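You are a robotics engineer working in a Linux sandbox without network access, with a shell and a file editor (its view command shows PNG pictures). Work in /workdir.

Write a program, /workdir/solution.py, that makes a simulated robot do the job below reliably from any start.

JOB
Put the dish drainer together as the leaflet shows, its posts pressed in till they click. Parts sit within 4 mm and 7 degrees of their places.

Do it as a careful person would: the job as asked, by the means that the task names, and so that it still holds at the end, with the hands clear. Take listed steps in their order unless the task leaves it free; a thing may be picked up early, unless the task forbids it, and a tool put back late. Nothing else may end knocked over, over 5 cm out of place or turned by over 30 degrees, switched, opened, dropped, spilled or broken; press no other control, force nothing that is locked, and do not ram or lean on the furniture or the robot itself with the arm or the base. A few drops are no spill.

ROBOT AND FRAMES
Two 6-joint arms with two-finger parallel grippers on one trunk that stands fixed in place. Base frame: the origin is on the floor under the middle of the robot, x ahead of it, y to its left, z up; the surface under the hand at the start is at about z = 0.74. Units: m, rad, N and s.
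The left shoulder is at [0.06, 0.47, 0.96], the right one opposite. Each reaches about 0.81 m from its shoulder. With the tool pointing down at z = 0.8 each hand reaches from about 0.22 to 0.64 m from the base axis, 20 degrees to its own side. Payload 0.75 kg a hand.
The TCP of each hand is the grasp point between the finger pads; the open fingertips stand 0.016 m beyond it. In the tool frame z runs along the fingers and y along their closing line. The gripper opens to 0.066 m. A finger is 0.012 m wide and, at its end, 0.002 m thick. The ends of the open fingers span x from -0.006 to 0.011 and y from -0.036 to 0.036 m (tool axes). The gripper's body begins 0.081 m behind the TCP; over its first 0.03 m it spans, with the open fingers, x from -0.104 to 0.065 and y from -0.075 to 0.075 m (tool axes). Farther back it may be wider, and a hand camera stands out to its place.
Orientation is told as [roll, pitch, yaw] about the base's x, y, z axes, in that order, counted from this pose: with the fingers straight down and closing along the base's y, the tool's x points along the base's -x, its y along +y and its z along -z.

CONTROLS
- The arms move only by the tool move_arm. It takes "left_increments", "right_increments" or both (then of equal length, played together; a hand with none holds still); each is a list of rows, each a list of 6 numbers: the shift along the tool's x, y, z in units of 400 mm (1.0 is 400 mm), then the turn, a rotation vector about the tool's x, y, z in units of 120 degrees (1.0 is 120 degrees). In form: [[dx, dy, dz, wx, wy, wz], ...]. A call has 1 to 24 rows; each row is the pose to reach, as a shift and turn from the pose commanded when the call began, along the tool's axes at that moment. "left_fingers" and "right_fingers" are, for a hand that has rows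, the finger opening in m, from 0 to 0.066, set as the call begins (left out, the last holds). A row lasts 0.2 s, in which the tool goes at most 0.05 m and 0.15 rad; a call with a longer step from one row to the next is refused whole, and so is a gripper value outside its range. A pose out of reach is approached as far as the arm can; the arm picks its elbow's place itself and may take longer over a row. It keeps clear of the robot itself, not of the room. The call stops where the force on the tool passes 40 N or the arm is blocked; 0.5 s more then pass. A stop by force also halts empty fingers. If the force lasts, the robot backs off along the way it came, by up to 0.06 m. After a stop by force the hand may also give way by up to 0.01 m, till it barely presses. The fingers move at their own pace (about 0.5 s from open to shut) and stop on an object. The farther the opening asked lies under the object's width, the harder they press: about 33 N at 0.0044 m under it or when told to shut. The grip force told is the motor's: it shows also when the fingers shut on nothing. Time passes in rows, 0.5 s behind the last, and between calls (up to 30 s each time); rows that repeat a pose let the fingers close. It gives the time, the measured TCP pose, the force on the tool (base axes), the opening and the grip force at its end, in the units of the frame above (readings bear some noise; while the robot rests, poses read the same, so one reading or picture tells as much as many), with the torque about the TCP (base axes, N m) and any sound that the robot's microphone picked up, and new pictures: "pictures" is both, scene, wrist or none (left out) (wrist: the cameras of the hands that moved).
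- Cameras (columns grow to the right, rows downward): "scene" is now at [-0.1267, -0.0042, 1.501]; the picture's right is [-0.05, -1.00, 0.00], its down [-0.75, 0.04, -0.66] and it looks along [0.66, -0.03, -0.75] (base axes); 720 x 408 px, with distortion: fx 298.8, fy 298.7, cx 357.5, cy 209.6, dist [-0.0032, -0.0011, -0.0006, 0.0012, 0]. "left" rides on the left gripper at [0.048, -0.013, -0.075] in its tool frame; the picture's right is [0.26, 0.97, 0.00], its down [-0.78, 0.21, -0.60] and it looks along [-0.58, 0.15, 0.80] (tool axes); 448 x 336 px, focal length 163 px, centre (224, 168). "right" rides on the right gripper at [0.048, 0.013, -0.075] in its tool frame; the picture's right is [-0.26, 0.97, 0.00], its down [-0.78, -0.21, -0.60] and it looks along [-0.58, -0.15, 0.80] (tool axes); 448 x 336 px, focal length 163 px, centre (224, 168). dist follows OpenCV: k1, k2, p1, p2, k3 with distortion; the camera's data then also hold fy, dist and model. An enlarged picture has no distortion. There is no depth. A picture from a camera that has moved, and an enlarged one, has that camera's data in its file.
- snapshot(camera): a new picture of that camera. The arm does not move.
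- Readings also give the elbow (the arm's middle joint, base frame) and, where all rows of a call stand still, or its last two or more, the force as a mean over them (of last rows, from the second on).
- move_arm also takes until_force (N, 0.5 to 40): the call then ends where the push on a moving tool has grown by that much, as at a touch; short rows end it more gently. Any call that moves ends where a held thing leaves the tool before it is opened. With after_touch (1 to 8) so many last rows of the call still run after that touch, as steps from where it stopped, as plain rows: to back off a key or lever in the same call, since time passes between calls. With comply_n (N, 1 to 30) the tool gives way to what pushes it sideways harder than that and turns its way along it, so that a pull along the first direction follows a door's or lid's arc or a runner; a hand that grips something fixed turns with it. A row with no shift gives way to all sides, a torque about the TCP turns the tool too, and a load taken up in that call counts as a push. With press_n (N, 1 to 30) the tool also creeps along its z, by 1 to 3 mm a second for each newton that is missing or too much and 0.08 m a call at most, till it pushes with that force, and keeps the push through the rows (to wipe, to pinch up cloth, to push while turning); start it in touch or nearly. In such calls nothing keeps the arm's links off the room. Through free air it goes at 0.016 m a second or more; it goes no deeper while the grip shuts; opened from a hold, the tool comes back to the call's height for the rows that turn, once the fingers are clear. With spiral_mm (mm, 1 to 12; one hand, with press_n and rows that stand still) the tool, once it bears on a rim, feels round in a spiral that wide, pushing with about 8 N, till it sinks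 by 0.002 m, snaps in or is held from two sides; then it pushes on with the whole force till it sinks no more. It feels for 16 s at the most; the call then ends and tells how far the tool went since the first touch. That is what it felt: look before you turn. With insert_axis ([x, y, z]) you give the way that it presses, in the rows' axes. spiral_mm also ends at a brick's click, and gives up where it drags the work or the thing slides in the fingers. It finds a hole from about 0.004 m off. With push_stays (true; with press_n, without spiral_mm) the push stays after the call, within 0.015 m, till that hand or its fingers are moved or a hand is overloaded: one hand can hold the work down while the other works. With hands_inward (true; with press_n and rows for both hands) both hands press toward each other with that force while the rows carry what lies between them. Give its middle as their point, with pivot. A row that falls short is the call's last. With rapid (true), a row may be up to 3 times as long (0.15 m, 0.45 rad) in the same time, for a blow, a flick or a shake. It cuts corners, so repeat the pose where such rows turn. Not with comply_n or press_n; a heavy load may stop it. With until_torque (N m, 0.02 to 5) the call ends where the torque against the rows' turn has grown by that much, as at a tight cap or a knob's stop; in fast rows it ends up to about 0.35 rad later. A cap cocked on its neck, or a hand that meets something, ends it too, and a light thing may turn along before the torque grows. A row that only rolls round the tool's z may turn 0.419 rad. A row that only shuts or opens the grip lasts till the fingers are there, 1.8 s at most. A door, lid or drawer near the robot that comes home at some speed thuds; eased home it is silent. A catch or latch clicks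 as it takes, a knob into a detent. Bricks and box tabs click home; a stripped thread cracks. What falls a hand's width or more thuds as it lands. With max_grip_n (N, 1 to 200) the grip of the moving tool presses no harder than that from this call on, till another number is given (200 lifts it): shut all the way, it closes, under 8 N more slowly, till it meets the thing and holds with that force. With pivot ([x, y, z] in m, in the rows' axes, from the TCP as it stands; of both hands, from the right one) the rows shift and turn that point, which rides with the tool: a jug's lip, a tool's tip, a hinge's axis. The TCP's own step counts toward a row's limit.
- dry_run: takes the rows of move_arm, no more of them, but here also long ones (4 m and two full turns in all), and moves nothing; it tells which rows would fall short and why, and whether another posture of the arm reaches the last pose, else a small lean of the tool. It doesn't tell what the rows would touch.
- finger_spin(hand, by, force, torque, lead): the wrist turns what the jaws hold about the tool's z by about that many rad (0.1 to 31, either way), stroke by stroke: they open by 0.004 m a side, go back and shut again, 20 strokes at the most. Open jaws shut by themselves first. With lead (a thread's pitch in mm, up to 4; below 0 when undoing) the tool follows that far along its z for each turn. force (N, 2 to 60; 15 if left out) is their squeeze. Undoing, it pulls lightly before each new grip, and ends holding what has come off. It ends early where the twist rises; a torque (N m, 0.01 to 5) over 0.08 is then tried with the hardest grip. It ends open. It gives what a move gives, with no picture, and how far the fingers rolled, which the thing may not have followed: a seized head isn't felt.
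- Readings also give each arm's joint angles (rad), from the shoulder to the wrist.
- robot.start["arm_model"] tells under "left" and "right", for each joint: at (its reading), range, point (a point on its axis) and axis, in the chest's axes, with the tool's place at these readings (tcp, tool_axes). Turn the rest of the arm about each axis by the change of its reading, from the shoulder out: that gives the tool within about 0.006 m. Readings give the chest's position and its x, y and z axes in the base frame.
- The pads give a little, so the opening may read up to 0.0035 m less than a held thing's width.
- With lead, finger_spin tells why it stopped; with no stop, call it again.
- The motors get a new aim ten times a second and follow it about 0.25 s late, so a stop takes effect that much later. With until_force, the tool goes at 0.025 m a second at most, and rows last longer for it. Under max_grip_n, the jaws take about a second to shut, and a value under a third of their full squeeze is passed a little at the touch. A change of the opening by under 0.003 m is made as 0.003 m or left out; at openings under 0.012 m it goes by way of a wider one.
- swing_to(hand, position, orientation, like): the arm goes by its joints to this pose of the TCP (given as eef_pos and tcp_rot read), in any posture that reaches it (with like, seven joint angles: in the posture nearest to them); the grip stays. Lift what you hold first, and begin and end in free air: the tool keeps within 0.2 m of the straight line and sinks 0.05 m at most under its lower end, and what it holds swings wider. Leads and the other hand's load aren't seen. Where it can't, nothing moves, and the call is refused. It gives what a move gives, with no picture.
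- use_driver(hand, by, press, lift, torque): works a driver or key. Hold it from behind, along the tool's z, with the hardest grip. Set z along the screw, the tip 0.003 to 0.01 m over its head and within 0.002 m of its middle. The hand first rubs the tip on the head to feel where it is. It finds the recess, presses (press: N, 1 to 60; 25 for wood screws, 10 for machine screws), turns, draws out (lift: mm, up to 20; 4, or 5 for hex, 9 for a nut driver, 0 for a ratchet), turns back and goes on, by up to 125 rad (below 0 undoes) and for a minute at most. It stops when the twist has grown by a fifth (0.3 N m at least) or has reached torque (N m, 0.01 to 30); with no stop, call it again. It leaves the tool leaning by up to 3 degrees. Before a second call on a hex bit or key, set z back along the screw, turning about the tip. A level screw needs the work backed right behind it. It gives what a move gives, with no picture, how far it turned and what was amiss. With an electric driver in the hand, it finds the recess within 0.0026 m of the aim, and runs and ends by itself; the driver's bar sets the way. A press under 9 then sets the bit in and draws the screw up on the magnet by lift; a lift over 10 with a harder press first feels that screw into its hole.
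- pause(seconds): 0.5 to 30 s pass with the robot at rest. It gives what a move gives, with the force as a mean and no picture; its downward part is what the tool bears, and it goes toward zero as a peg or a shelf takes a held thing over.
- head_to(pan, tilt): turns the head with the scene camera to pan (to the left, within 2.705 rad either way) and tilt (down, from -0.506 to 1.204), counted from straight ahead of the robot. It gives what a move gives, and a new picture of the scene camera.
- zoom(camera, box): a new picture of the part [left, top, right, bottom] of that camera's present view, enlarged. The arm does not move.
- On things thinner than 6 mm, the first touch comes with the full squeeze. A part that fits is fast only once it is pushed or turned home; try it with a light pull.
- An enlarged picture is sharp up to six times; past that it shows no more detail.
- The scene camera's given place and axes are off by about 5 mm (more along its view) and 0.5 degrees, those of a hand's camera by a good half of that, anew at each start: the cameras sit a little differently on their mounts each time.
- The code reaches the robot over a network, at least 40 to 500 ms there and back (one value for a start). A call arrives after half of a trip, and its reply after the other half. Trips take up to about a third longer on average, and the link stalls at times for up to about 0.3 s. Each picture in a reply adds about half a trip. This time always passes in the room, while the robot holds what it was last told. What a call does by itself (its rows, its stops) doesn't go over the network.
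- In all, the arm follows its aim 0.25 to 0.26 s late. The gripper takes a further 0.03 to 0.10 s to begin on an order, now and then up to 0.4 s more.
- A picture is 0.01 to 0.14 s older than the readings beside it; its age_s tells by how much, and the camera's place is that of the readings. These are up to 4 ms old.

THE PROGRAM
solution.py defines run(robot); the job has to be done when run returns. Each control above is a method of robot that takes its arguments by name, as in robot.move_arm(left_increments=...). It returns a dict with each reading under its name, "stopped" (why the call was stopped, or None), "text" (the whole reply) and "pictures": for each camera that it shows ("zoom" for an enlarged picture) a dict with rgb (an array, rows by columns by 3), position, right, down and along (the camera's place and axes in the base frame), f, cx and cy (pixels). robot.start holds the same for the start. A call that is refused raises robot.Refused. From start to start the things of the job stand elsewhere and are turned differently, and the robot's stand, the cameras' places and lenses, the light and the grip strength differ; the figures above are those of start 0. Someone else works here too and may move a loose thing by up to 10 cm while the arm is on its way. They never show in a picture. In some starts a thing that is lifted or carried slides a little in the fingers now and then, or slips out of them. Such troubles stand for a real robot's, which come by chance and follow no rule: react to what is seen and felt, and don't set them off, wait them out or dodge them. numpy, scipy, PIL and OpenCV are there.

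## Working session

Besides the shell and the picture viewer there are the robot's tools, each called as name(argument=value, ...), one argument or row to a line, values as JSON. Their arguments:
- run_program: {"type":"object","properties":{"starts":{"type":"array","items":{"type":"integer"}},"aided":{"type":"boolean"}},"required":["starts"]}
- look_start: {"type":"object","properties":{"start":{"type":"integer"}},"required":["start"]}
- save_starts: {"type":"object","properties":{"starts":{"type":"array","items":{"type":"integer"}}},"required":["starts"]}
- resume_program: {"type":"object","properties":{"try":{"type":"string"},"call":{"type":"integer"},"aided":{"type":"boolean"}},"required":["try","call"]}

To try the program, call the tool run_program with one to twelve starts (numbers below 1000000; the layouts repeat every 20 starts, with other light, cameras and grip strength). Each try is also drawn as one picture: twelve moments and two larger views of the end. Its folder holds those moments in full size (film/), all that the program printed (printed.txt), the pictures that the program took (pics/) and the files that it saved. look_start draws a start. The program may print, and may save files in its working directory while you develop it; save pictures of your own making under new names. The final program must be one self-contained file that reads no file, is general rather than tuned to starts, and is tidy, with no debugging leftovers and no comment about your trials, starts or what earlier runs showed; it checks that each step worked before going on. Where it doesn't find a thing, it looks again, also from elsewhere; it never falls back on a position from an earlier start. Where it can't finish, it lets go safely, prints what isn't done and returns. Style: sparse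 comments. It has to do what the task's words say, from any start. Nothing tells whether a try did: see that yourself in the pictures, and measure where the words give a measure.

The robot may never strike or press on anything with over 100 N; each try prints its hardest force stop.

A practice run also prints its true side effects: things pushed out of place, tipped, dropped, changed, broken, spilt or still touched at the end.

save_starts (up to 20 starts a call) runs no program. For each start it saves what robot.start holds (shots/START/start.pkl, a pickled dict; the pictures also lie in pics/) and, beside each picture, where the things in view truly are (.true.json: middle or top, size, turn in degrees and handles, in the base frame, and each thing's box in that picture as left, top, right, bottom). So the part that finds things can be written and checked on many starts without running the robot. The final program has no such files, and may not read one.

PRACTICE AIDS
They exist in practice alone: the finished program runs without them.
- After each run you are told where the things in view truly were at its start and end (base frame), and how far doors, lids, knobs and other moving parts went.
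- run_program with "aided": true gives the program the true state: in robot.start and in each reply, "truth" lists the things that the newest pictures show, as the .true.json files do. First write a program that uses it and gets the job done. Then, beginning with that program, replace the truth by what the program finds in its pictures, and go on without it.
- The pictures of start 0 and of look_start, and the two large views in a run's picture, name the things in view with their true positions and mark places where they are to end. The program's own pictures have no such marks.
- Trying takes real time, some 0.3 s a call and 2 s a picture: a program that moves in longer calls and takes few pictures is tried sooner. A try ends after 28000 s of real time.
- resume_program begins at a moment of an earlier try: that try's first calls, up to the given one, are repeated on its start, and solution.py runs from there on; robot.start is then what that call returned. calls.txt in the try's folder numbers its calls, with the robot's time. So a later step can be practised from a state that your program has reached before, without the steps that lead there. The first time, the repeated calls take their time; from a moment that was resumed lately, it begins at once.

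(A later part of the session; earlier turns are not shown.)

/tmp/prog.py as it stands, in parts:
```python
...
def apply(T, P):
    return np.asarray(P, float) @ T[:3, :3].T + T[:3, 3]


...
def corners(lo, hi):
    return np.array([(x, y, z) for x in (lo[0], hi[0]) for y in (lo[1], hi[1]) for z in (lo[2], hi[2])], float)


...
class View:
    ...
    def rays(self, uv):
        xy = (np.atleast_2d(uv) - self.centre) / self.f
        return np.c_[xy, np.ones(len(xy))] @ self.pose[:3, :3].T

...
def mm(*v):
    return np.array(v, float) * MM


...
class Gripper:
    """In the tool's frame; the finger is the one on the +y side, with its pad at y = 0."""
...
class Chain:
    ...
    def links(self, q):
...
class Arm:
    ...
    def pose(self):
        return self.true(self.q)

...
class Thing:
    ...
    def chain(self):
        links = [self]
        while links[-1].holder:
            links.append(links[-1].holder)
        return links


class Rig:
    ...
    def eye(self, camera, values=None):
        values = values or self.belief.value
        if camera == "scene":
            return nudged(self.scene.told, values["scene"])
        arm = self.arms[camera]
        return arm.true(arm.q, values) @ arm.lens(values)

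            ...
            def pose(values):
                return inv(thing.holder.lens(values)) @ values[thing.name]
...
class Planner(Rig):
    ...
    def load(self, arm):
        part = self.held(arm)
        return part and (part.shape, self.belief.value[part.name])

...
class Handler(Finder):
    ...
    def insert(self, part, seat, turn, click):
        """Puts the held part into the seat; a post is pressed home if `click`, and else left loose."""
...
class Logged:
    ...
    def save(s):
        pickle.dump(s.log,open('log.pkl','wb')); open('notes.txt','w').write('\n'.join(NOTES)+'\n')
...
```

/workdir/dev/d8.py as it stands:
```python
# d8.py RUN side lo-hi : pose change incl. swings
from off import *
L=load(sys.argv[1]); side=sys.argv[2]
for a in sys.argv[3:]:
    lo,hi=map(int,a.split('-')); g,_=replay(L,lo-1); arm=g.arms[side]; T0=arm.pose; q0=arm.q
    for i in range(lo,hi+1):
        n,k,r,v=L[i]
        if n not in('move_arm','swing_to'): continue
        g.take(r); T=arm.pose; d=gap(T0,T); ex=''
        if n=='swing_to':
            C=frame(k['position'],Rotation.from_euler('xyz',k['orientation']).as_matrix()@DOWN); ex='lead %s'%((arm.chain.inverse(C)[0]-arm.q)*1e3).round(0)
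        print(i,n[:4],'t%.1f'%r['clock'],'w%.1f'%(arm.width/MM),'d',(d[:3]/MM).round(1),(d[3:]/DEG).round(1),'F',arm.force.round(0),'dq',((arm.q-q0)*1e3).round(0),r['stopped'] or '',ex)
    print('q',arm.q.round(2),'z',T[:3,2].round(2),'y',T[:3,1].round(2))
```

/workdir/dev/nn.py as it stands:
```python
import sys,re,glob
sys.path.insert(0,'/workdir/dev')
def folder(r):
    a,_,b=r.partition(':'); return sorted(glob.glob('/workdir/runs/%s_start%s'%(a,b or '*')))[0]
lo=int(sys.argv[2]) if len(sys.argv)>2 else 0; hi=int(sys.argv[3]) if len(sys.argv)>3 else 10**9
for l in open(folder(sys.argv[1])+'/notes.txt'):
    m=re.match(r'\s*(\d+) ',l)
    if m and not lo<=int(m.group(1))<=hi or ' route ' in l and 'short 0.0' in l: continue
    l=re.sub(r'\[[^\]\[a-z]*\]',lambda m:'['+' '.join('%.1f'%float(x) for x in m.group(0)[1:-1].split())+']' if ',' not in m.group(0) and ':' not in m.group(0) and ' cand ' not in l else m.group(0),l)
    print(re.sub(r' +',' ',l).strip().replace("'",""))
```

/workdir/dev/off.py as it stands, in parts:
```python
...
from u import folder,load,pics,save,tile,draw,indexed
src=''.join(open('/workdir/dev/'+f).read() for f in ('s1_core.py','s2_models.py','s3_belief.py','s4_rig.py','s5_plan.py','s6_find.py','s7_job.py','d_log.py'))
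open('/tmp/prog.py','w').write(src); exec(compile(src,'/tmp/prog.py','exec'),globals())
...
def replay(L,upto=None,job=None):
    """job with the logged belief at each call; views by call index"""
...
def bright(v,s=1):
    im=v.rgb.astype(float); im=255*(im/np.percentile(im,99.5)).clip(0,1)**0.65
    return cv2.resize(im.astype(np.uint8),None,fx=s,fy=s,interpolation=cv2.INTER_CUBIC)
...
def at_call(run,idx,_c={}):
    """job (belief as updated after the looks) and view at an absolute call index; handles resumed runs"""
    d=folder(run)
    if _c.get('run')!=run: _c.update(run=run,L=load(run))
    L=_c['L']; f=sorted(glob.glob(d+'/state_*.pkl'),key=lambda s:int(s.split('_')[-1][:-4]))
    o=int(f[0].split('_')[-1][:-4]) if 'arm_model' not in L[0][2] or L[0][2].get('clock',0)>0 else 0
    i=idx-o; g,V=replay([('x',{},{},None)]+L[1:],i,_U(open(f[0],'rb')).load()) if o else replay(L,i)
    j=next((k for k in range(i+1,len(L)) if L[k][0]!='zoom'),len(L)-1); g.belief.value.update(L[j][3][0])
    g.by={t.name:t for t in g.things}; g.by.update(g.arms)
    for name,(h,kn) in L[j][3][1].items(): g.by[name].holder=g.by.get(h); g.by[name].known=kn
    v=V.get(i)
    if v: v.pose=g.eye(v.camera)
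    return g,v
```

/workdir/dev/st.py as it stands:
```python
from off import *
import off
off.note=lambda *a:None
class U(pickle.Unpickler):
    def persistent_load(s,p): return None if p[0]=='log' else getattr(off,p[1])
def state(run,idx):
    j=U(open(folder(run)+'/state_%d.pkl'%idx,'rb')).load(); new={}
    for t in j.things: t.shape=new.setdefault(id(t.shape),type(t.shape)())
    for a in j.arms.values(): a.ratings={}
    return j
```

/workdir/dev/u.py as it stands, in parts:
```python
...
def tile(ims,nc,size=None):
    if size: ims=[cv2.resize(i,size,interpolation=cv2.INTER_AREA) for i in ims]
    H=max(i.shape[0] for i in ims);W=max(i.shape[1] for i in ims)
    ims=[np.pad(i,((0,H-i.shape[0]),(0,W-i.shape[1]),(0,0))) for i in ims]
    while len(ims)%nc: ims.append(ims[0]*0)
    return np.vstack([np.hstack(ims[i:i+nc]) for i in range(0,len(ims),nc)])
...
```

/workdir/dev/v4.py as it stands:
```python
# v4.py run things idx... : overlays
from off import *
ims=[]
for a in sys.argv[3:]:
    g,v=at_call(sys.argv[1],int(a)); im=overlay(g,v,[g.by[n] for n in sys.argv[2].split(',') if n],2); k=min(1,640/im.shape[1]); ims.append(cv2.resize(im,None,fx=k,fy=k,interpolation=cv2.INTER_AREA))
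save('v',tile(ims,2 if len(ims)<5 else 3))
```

```bash
cd /workdir/dev; cat > /tmp/a.py <<'EOF'
import sys; sys.path.insert(0,'/workdir/dev')
from off import *
L=load('030:67')
for i in (384,400,409,426,448):
    g,_=replay(L,i); a=g.arms['right']; T=a.pose; e,w,_=a.chain.links(a.q)
    print(i,T[:3,3].round(3),'x',T[:3,0],'y',T[:3,1],'z',T[:3,2],'elbow',e,'wrist',w)
    for lo,hi in Gripper.boxes:
        P=apply(T,corners(mm(*lo),mm(*hi))); print('    ',P.min(0).round(3),P.max(0).round(3))
print(L[400][2]['text']); print(L[401][2]['text'])
print({k:v for k,v in L[0][2]['arm_model'].items() if k not in('left','right')}, L[0][2].keys())
EOF
python /tmp/a.py; python v4.py 030:67 "sponge dish" 385 386 387 402 403 404
```

```text
384 [0.23 0.01 0.78] x [ 0.   -1.    0.02] y [-1. -0. -0.] z [ 0.   -0.02 -1.  ] elbow [ 0.15 -0.23  1.12] wrist [0.23 0.02 0.97]
     [ 0.16 -0.02  0.85] [0.31 0.04 0.89]
     [0.21 0.04 0.85] [0.26 0.12 0.91]
     [ 0.21 -0.05  0.84] [ 0.26 -0.02  0.87]
     [ 0.2  -0.02  0.89] [0.27 0.06 1.01]
400 [ 0.19 -0.02  0.82] x [ 0.02  1.   -0.01] y [ 1.   -0.02 -0.01] z [-0.01 -0.01 -1.  ] elbow [ 0.12 -0.26  1.17] wrist [ 0.19 -0.02  1.02]
     [ 0.11 -0.05  0.9 ] [0.27 0.01 0.93]
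     [ 0.16 -0.13  0.9 ] [ 0.21 -0.05  0.96]
     [0.17 0.02 0.88] [0.21 0.05 0.91]
     [ 0.15 -0.06  0.93] [0.23 0.02 1.05]
409 [ 0.19 -0.02  0.81] x [0.01 1.   0.01] y [ 1.   -0.01 -0.01] z [-0.01  0.01 -1.  ] elbow [ 0.12 -0.26  1.17] wrist [ 0.19 -0.02  1.01]
     [ 0.12 -0.05  0.89] [0.27 0.01 0.93]
     [ 0.17 -0.13  0.89] [ 0.21 -0.05  0.95]
     [0.17 0.02 0.88] [0.22 0.05 0.91]
     [ 0.15 -0.06  0.93] [0.23 0.02 1.05]
426 [ 0.19 -0.02  0.82] x [ 0.01  1.   -0.01] y [ 1.   -0.01 -0.02] z [-0.02 -0.01 -1.  ] elbow [ 0.12 -0.26  1.17] wrist [ 0.19 -0.01  1.02]
     [ 0.12 -0.05  0.9 ] [0.27 0.01 0.93]
     [ 0.17 -0.13  0.9 ] [ 0.21 -0.05  0.96]
     [0.17 0.02 0.88] [0.21 0.05 0.92]
     [ 0.15 -0.06  0.93] [0.23 0.02 1.05]
448 [ 0.19 -0.01  0.81] x [0.01 1.   0.02] y [ 1.   -0.01 -0.01] z [-0.    0.02 -1.  ] elbow [ 0.12 -0.26  1.17] wrist [ 0.19 -0.01  1.01]
     [ 0.12 -0.05  0.89] [0.27 0.02 0.93]
     [ 0.17 -0.13  0.89] [ 0.21 -0.04  0.95]
     [0.17 0.02 0.88] [0.22 0.05 0.91]
     [ 0.15 -0.06  0.92] [0.23 0.02 1.05]
clock: 632.0
left_eef_pos: [0.3708, 0.3809, 0.9646]
left_tcp_rot: [-0.862, 0.063, 0.152]
left_ft_force: [-1.2, -0.5, 1.4]
left_ft_torque: [0.0, 0.01, -0.02]
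left_grip_width: 0.0216
left_grasp_force: 0.1
left_joint angles: [-0.208, -0.023, 0.0, 2.182, 0.911, 1.276, -0.445]
left_elbow: [0.1121, 0.4811, 1.261]
right_eef_pos: [0.1961, -0.0239, 0.8156]
right_tcp_rot: [0.024, -0.042, -1.573]
right_ft_force: [0.4, -3.4, 2.6]
right_ft_torque: [-0.09, 0.09, 0.03]
right_grip_width: 0.0018
right_grasp_force: 31.2
right_joint angles: [1.29, 0.599, 0.0, 1.531, -0.04, 1.044, 2.882]
right_elbow: [0.1211, -0.2601, 1.174]
right hand out of reach, approached as far as the arm can: row 7 (row 7: the arm would meet the robot's body; short by 0.026 m and 0.0 rad)
right joints allow a turn about the tool's z of: [0.0, 0.0]
chest position: [-0.0001, 0.0, 0.96]
chest axes: [[1.0, 0.0, 0.0], [0.0, 1.0, 0.0], [0.0, 0.0, 1.0]]
head pan, tilt: [0.0, 0.948]
clock: 633.0
left_eef_pos: [0.3707, 0.3809, 0.9646]
left_tcp_rot: [-0.862, 0.065, 0.152]
left_ft_force: [-0.2, -0.3, 0.1]
left_ft_torque: [-0.05, 0.0, 0.02]
left_grip_width: 0.0216
left_grasp_force: 0.0
left_joint angles: [-0.208, -0.023, 0.0, 2.182, 0.911, 1.276, -0.443]
left_elbow: [0.1121, 0.4811, 1.261]
right_eef_pos: [0.1967, -0.0238, 0.8144]
right_tcp_rot: [0.026, -0.04, -1.573]
right_ft_force: [0.9, 4.2, -0.1]
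right_ft_torque: [-0.12, 0.1, 0.02]
right_grip_width: 0.0018
right_grasp_force: 31.5
right_joint angles: [1.288, 0.6, 0.0, 1.531, -0.042, 1.04, 2.882]
right_elbow: [0.1211, -0.2601, 1.174]
chest position: [-0.0001, 0.0, 0.96]
chest axes: [[1.0, 0.0, 0.0], [0.0, 1.0, 0.0], [0.0, 0.0, 1.0]]
head pan, tilt: [0.0, 0.948]
stops so far: 1
stopped (right hand): the arm was blocked (hand on the robot's body); the commanded pose is now the measured one
{} dict_keys(['stopped', 'text', 'clock', 'left_eef_pos', 'left_tcp_rot', 'left_ft_force', 'left_ft_torque', 'left_grip_width', 'left_grasp_force', 'left_joint angles', 'left_elbow', 'right_eef_pos', 'right_tcp_rot', 'right_ft_force', 'right_ft_torque', 'right_grip_width', 'right_grasp_force', 'right_joint angles', 'right_elbow', 'chest position', 'chest axes', 'head pan, tilt', 'pictures', 'arm_model'])
```

View /workdir/pics/v.png

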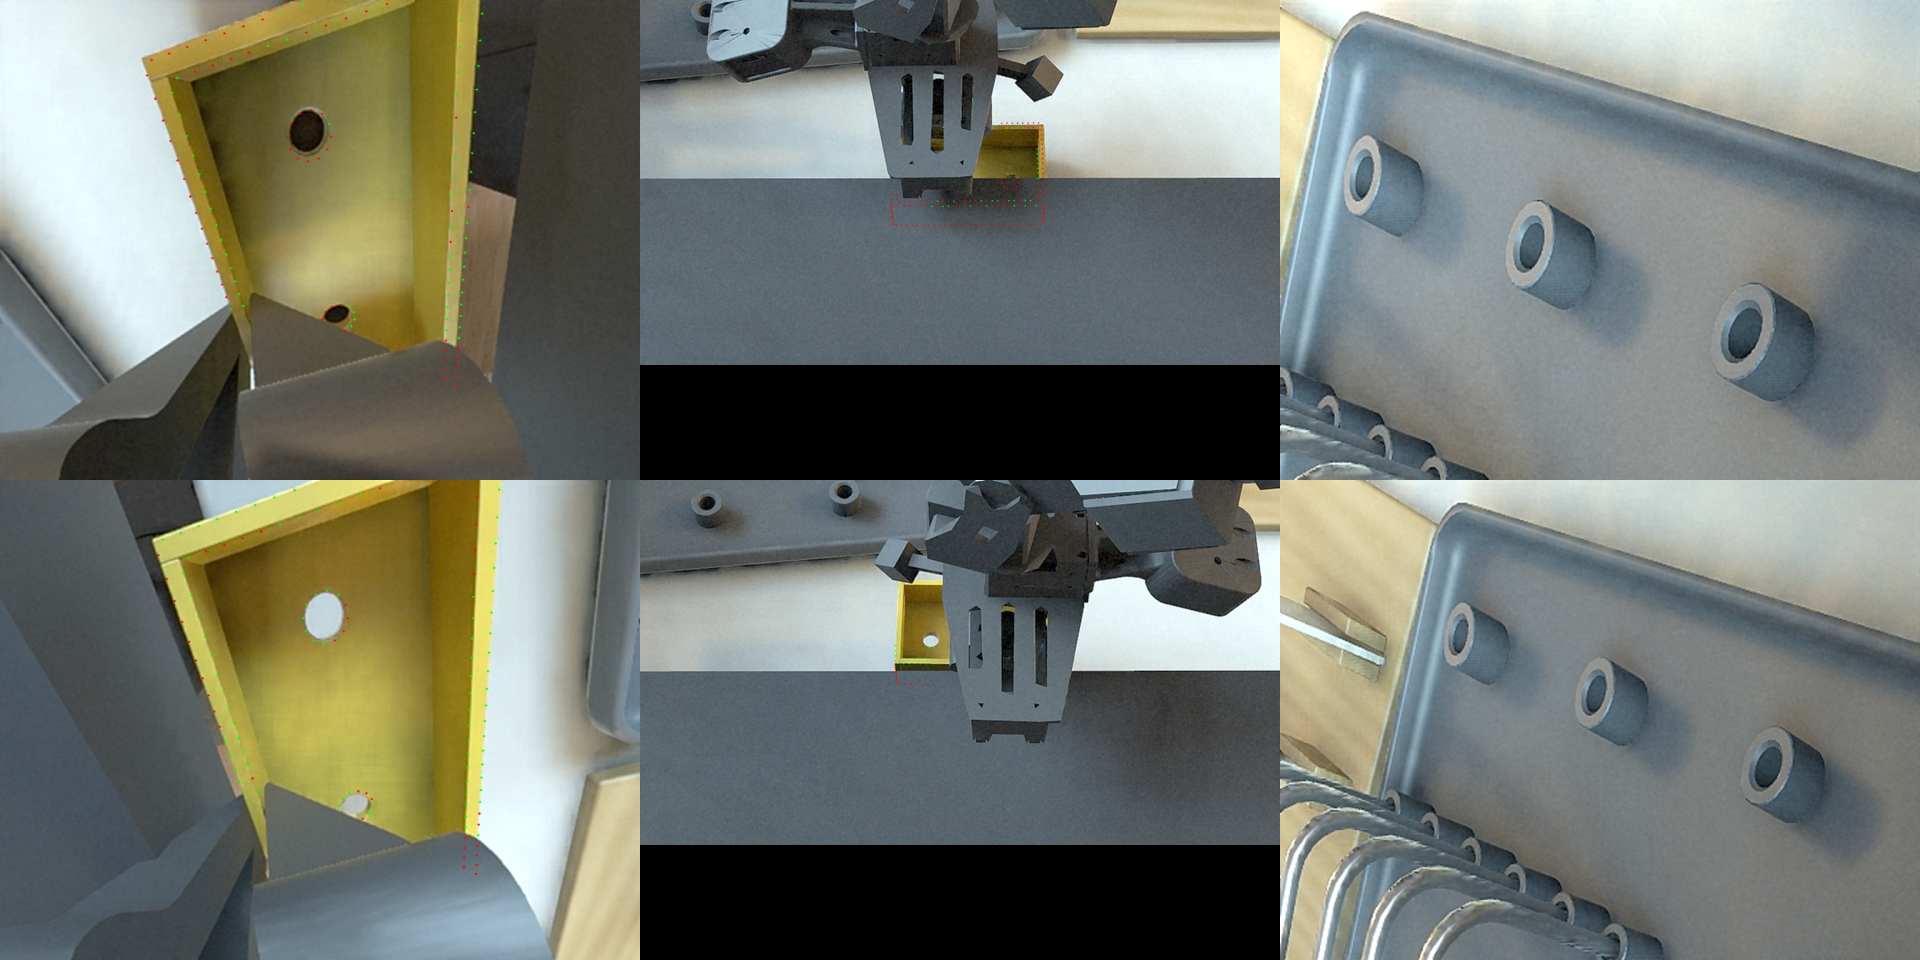

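```bash
cd /workdir/dev; cat > /tmp/a.py <<'EOF'
import sys; sys.path.insert(0,'/workdir/dev')
from off import *
import off
L=load('030:67')
def ray(i,u,v):
    g,vw=at_call('030:67',i); vw.pose=g.eye(vw.camera); k=vw.w/640
    d=vw.rays(np.array([u,v])*k)[0]; o=vw.pose[:3,3]
    print(i,vw.camera,(vw.w,vw.h),o.round(3),'x at z:',[(z,round(o[0]+d[0]*(z-o[2])/d[2],3)) for z in (0.74,0.8,0.83,0.86,0.88,0.9)])
ray(386,100,178); ray(386,600,178); ray(403,600,191)
ray(385,536,10); ray(385,502,340); ray(385,488,100);
ray(402,100,5); ray(402,5,200); ray(402,210,280); ray(402,140,420)
g,v=replay(L,5); print(v.keys())
save('v',np.hstack([bright(v[2]),bright(v['scene'])]))
EOF
python /tmp/a.py
```

```text
386 scene (720, 411) [-0.13  0.    1.49] x at z: [(0.74, np.float64(0.218)), (0.8, np.float64(0.19)), (0.83, np.float64(0.177)), (0.86, np.float64(0.163)), (0.88, np.float64(0.153)), (0.9, np.float64(0.144))]
386 scene (720, 411) [-0.13  0.    1.49] x at z: [(0.74, np.float64(0.219)), (0.8, np.float64(0.191)), (0.83, np.float64(0.177)), (0.86, np.float64(0.163)), (0.88, np.float64(0.154)), (0.9, np.float64(0.145))]
403 scene (720, 411) [-0.13  0.    1.49] x at z: [(0.74, np.float64(0.219)), (0.8, np.float64(0.191)), (0.83, np.float64(0.177)), (0.86, np.float64(0.163)), (0.88, np.float64(0.154)), (0.9, np.float64(0.145))]
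385 right (448, 336) [ 0.22 -0.03  0.85] x at z: [(0.74, np.float64(0.158)), (0.8, np.float64(0.191)), (0.83, np.float64(0.208)), (0.86, np.float64(0.224)), (0.88, np.float64(0.236)), (0.9, np.float64(0.247))]
385 right (448, 336) [ 0.22 -0.03  0.85] x at z: [(0.74, np.float64(0.155)), (0.8, np.float64(0.19)), (0.83, np.float64(0.207)), (0.86, np.float64(0.225)), (0.88, np.float64(0.236)), (0.9, np.float64(0.248))]
385 right (448, 336) [ 0.22 -0.03  0.85] x at z: [(0.74, np.float64(0.166)), (0.8, np.float64(0.195)), (0.83, np.float64(0.209)), (0.86, np.float64(0.224)), (0.88, np.float64(0.233)), (0.9, np.float64(0.243))]
402 right (448, 336) [0.21 0.03 0.89] x at z: [(0.74, np.float64(0.162)), (0.8, np.float64(0.181)), (0.83, np.float64(0.19)), (0.86, np.float64(0.199)), (0.88, np.float64(0.205)), (0.9, np.float64(0.211))]
402 right (448, 336) [0.21 0.03 0.89] x at z: [(0.74, np.float64(0.1)), (0.8, np.float64(0.144)), (0.83, np.float64(0.165)), (0.86, np.float64(0.187)), (0.88, np.float64(0.202)), (0.9, np.float64(0.216))]
402 right (448, 336) [0.21 0.03 0.89] x at z: [(0.74, np.float64(0.161)), (0.8, np.float64(0.18)), (0.83, np.float64(0.189)), (0.86, np.float64(0.198)), (0.88, np.float64(0.205)), (0.9, np.float64(0.211))]
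402 right (448, 336) [0.21 0.03 0.89] x at z: [(0.74, np.float64(0.093)), (0.8, np.float64(0.14)), (0.83, np.float64(0.163)), (0.86, np.float64(0.186)), (0.88, np.float64(0.201)), (0.9, np.float64(0.217))]
dict_keys(['scene', 'right', 'left', 2, 3, 4, 5])
```

View /workdir/pics/v.png

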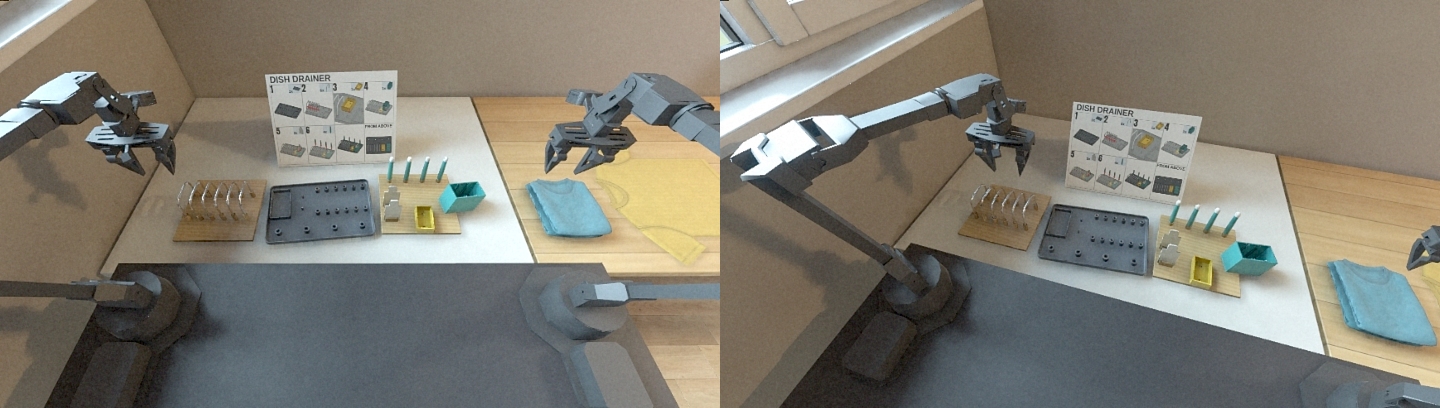

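```bash
cd /workdir/dev; python nn.py 030:71 455 480 | cut -c1-170 | head -20; python d8.py 030:71 right 470-478; python - <<'EOF'
import sys; sys.path.insert(0,'/workdir/dev')
from off import *
L=load('030:71')
for i in (474,475,476): print(i,len(L[i][1].get('right_increments',[])),[l for l in L[i][2]['text'].split('\n') if not l.startswith(('left','chest','head'))])
g,v=replay(L,490); ks=[k for k in v if isinstance(k,int) and k>476]; print(ks)
save('v',tile([bright(v[2])]+[bright(v[k]) for k in ks if v[k].camera=='scene'][-3:],2))
EOF
```

```text
455 sink h 0.3 [-0.4 -0.3] [0.4 0.0 -0.1] [0.3 -0.3 8.1]
463 see sponge dish [scene, right] 0 s0.86 n439 x3.0
463 PLACED sponge dish [0.9 0.0 0.5]
463 FETCH cutlery cup right 0.07 lean 2 [0.0 3.8 65.3]
467 see cutlery cup [right, scene] 0 s0.95 n512 x3.1
474 grip 55.2 [1.6 0.3 -0.0] [0.1 -0.1 0.1]
475 DELIVER cutlery cup 0.01 True
476 TEXT stopped in row 8 (right hand): the held thing left the tool; the commanded pose is now the measured one [heard: thud]
476 TROUBLE the cutlery cup has slipped out of the fingers
479 see base [scene] 0 s0.77 n405 x1.8
480 see hoop board [scene] 0 s0.73 n351 x0.8
470 move t723.5 w66.0 d [ 0.3  0.9 -5.4] [0.  0.  0.2] F [1. 0. 3.] dq [  3.  19.   5.   2. -24.  -1.]  
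471 move t724.8 w66.0 d [  0.2   2.2 -14.9] [-0.3 -0.1  0.3] F [1. 0. 3.] dq [ 14.  52.  15.  -6. -68.  13.]  
472 move t726.1 w66.0 d [ -1.    2.7 -24.6] [-0.3  0.3 -0. ] F [ 1. -0.  2.] dq [  16.   88.   23.   -3. -105.   16.]  
473 move t727.5 w66.0 d [ -1.7   2.  -31.1] [-0.2 -0.1 -0.1] F [1. 1. 2.] dq [  13.  106.   37.    0. -144.   12.]  
474 move t729.8 w55.2 d [ -2.    1.7 -31.6] [-0.2 -0.1 -0.1] F [1. 0. 5.] dq [  12.  107.   39.    1. -146.   10.]  
475 move t731.4 w55.2 d [ -4.2   1.3 -23.1] [-0.1  0.1 -0. ] F [ 2.  0. -4.] dq [  11.   70.   37.    2. -106.    8.]  
476 move t734.3 w0.0 d [-3.8  4.2 99.3] [-0.2  0.6 -0.3] F [-1. -0. -1.] dq [  23. -238. -181.   -7.  430.   39.] stopped in row 8 (right hand): the held thing left the tool; the commanded pose is now the measured one 
477 move t737.7 w0.0 d [-3.8  4.1 99.4] [-0.2  0.6 -0.3] F [-0.  1. -1.] dq [  22. -238. -182.   -7.  430.   39.]  
478 move t739.6 w0.0 d [ 40.4 -41.6 176.5] [-0.6 -2.1  3.8] F [-4.  1. -1.] dq [-177. -212. -472.  -26.  650. -224.]  
q [ 0.02 -0.33  2.04  0.04  1.41  0.03] z [ 0.  0. -1.] y [0. 1. 0.]
474 6 ['clock: 729.8', 'right_eef_pos: [0.2772, -0.4162, 0.813]', 'right_tcp_rot: [0.033, 0.021, -0.112]', 'right_ft_force: [0.8, 0.4, 5.7]', 'right_mean force: [0.53, 0.33, 4.93]', 'right_ft_torque: [-0.13, -0.05, -0.04]', 'right_grip_width: 0.0552', 'right_grasp_force: 29.0', 'right_joint angles: [0.208, -0.01, 0.0, 2.552, 0.066, 0.613, 0.265]', 'right_elbow: [0.1151, -0.458, 1.2612]', "right joints allow a turn about the tool's z of: [2.793, -3.316]"]
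475 4 ['clock: 731.4', 'right_eef_pos: [0.275, -0.4163, 0.8215]', 'right_tcp_rot: [0.035, 0.024, -0.11]', 'right_ft_force: [1.7, 0.2, -4.1]', 'right_ft_torque: [0.01, -0.1, -0.05]', 'right_grip_width: 0.0552', 'right_grasp_force: 29.3', 'right_joint angles: [0.208, -0.045, 0.0, 2.552, 0.068, 0.649, 0.262]', 'right_elbow: [0.1052, -0.4612, 1.2619]', "right joints allow a turn about the tool's z of: [2.793, -3.316]"]
476 24 ['clock: 734.3', 'right_eef_pos: [0.2752, -0.4108, 0.9435]', 'right_tcp_rot: [0.045, 0.037, -0.098]', 'right_ft_force: [-0.6, -0.2, -1.3]', 'right_ft_torque: [0.05, -0.1, -0.01]', 'right_grip_width: 0.0', 'right_grasp_force: 22.6', 'right_joint angles: [0.22, -0.354, 0.0, 2.335, 0.058, 1.183, 0.295]', 'right_elbow: [0.013, -0.481, 1.2618]', "right joints allow a turn about the tool's z of: [2.618, -3.316]", 'heard: thud', 'stopped in row 8 (right hand): the held thing left the tool; the commanded pose is now the measured one']
[479, 480, 481, 482, 483, 484, 485, 486, 488, 490]
```

View /workdir/pics/v.png

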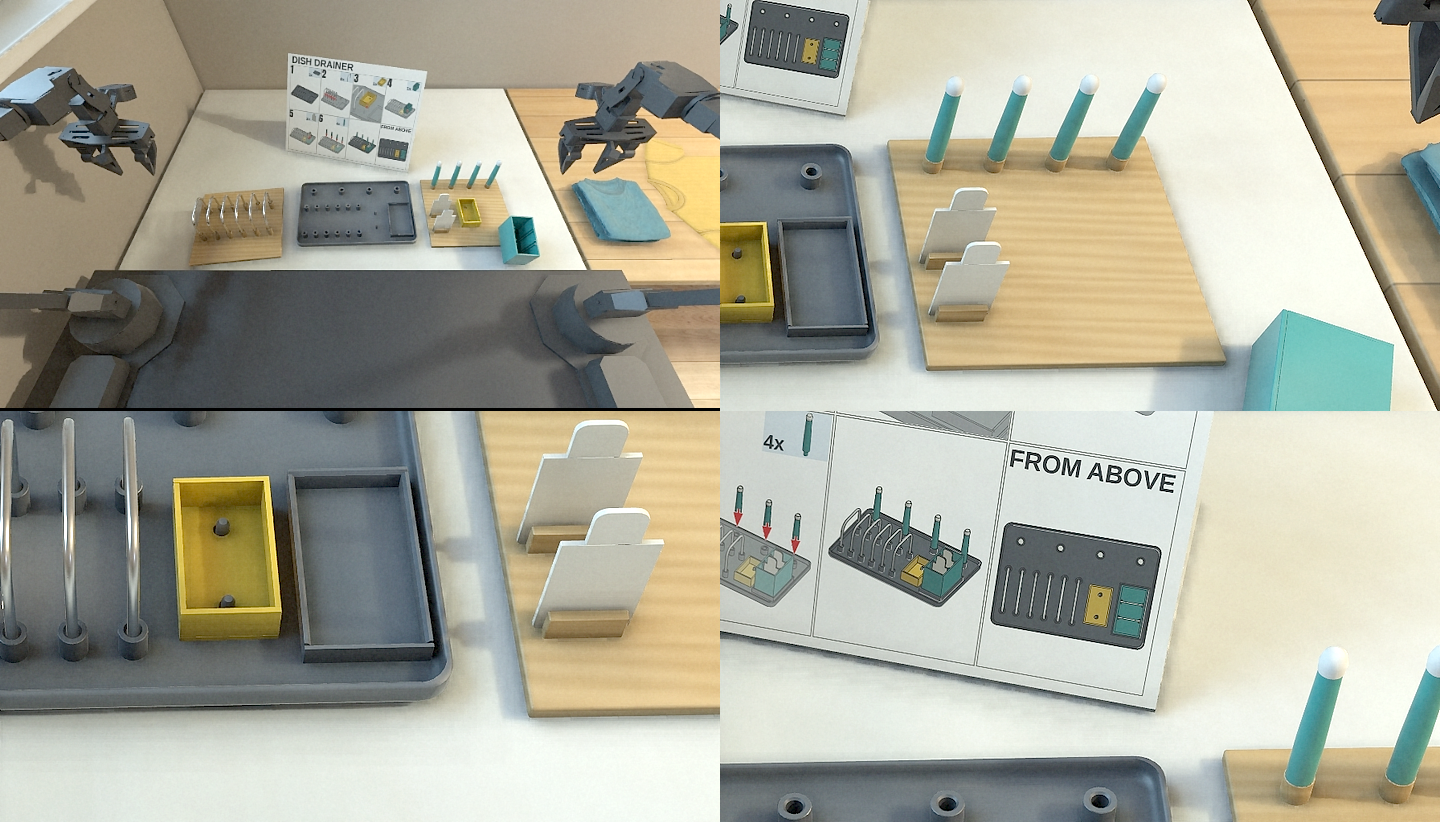

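```bash
cd /workdir/dev; mkdir -p old/v30; cp s?_*.py d_log.py old/v30/; cat b2.py; cat ed.py; cat f9.py | head -30
```

```text
# offline planner check from true layouts
from off import *
import json
import off
def setup(n):
    st=pickle.load(open(f'/workdir/shots/{n}/start.pkl','rb')); j=Job(Fake(st))
    tr={}
    for f in glob.glob(f'/workdir/shots/{n}/pics/*.true.json'):
        d=json.load(open(f)); d=d if isinstance(d,list) else d.get('things',d.get('truth'))
        for t in d: tr[(t['name'],tuple(t['centre']))]=t
    N=lambda s:[t for t in tr.values() if s in t['name']]
    z=np.zeros(6)
    j.put(j.base,tp(N('drainer')[0]),z); j.put(j.cup,tp(N('cutlery')[0]),z); j.put(j.dish,tp(N('sponge')[0]),z)
    h=N('plate hoop'); c=np.mean([t['centre'] for t in h],0); j.put(j.hoop_board,flat(c[0],c[1],.74,h[0]['yaw']*DEG),z)
    d=N('divider'); c=np.mean([t['centre'] for t in d],0); j.put(j.post_board,flat(c[0],c[1],.74,d[0]['yaw']*DEG)@frame(mm(88,47,0)),z)
    for t in j.things: t.known=True
    for a in j.arms.values(): a.q=a.joints(frame(np.array(j.PARK)*(1,a.out,1),DOWN))[0]
    j.fence()
    return j
out=[]
def lean(T): return np.arccos(-T[2,2])/DEG
class J(Job):
    def follow(s,arm,path,**k):
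        arm.q=path[-1]
        if k.get('width') is not None: arm.width=k['width']
    def overview(s): s.scene.camera='scene'; return [s.scene]*3
    def zoom(s,*a): s.scene.camera='scene'; return s.scene
    def observe(s,*a,**k): return True
    def take_hold(s,arm,part,g,hold):
        T=s.where(part)@hold; arm.q=arm.joints(T)[0]; arm.width=g.width
        s.put(part,s.where(part),np.zeros(6),arm); part.grasp=g
        out.append(' '+part.name[0]+':'+arm.name[0].upper()+'%.0f'%lean(T)+('w' if g.width<.004 and part in(s.cup,s.dish) else ''))
    def draw_out(s,part):
        arm=part.holder; arm.q=arm.joints(raised(arm.pose,part.seat.depth+.006))[0]; part.seat=None
    def glide(s,arm,T,*a): arm.q=arm.joints(T)[0]; return True
    def sink(s,arm,T,*a): arm.q=arm.joints(T)[0]
    def feed(s,part,seat,turn): part.holder.q=part.holder.joints(s.tool_for(part,seat,turn,seat.depth-.005))[0]; return True
    def grip(s,arm,w,rows=0): arm.width=w
    def press(s,arm,p,c):
        if s.held(arm) and POKE: return False
        if not s.held(arm): out.append('!'+arm.name[0].upper()+'%.0f'%lean(arm.pose))
        s.clicks+=1; return True
    def release(s,part,seat):
        if seat not in s.places[part] or part.shape.pokes and not part.clicked and not POKE: out.append('>'+(seat.host.name[0] if seat.host else str(seat.pose[:2,3])))
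        Job.release(s,part,seat)
def quiet(*a):
    NOTES.append(' '.join(map(str,a)))
    if a[0]=='TROUBLE': out.append(' ?'+str(a[1]))
off.note=quiet
POKE='p' in sys.argv
if __name__=='__main__':
  for n in [int(a) for a in sys.argv[1:] if a.isdigit()]:
    j=setup(n); j.__class__=J; out.clear(); t=time.time()
    try: j.assemble()
    except Trouble as e: out.append(' !!'+str(e))
    print(n,''.join(out),'%.0fs'%(time.time()-t),flush=True)
  if 'v' in sys.argv: print('\n'.join(NOTES))
def sub(f,a,b):
    f='/workdir/dev/'+f; s=open(f).read(); assert s.count(a)==1,(f,a,s.count(a)); open(f,'w').write(s.replace(a,b))
def between(f,a,b,new):
    f='/workdir/dev/'+f; s=open(f).read(); i=s.index(a); j=s.index(b,i) if b else len(s); open(f,'w').write(s[:i]+new+s[j:])
from st import *
j=state('024:58',383); p=j.dish; a=j.arms['right']
src=Access(j,p,j.where(p),0.02); tgt=j.access(p,j.places[p][0]); rows=[]
print(apply(inv(j.where(j.post_board)),j.where(p)[:3,3])/MM,(yaw_of(j.where(p))-yaw_of(j.where(j.post_board)))/DEG)
for f,g in enumerate(p.shape.grasps):
    tgt.check(f,0); tgt.check(f,1)
    for s in range(2):
        if np.isfinite(src.reach[a][f,s]) and np.isfinite(j.rating(a,p.shape)[f]):
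            T=src.tools[f,s]; cl=[]
            for U,w in ((T,g.opening),(along(T,-.025),g.opening),(along(T,-.05),g.opening),(raised(T,.02),g.width)):
                cl+=[(round(Gripper.distance(apply(inv(U),apply(j.where(th),th.shape.cloud)),w)/MM,1),th.name) for th in j.things if th is not p]+[(round(src.room.floor(apply(U,Gripper.outline(w)))/MM,1),'floor')]
            rows.append((min(cl),f,s,g.pose[:3,3]/MM,np.arccos(-g.pose[2,2])/DEG,tgt.cost(a)[f].min(),src.reach[a][f,s]))
for r in sorted(rows,key=lambda r:-r[0][0])[:12]: print(*r)
```

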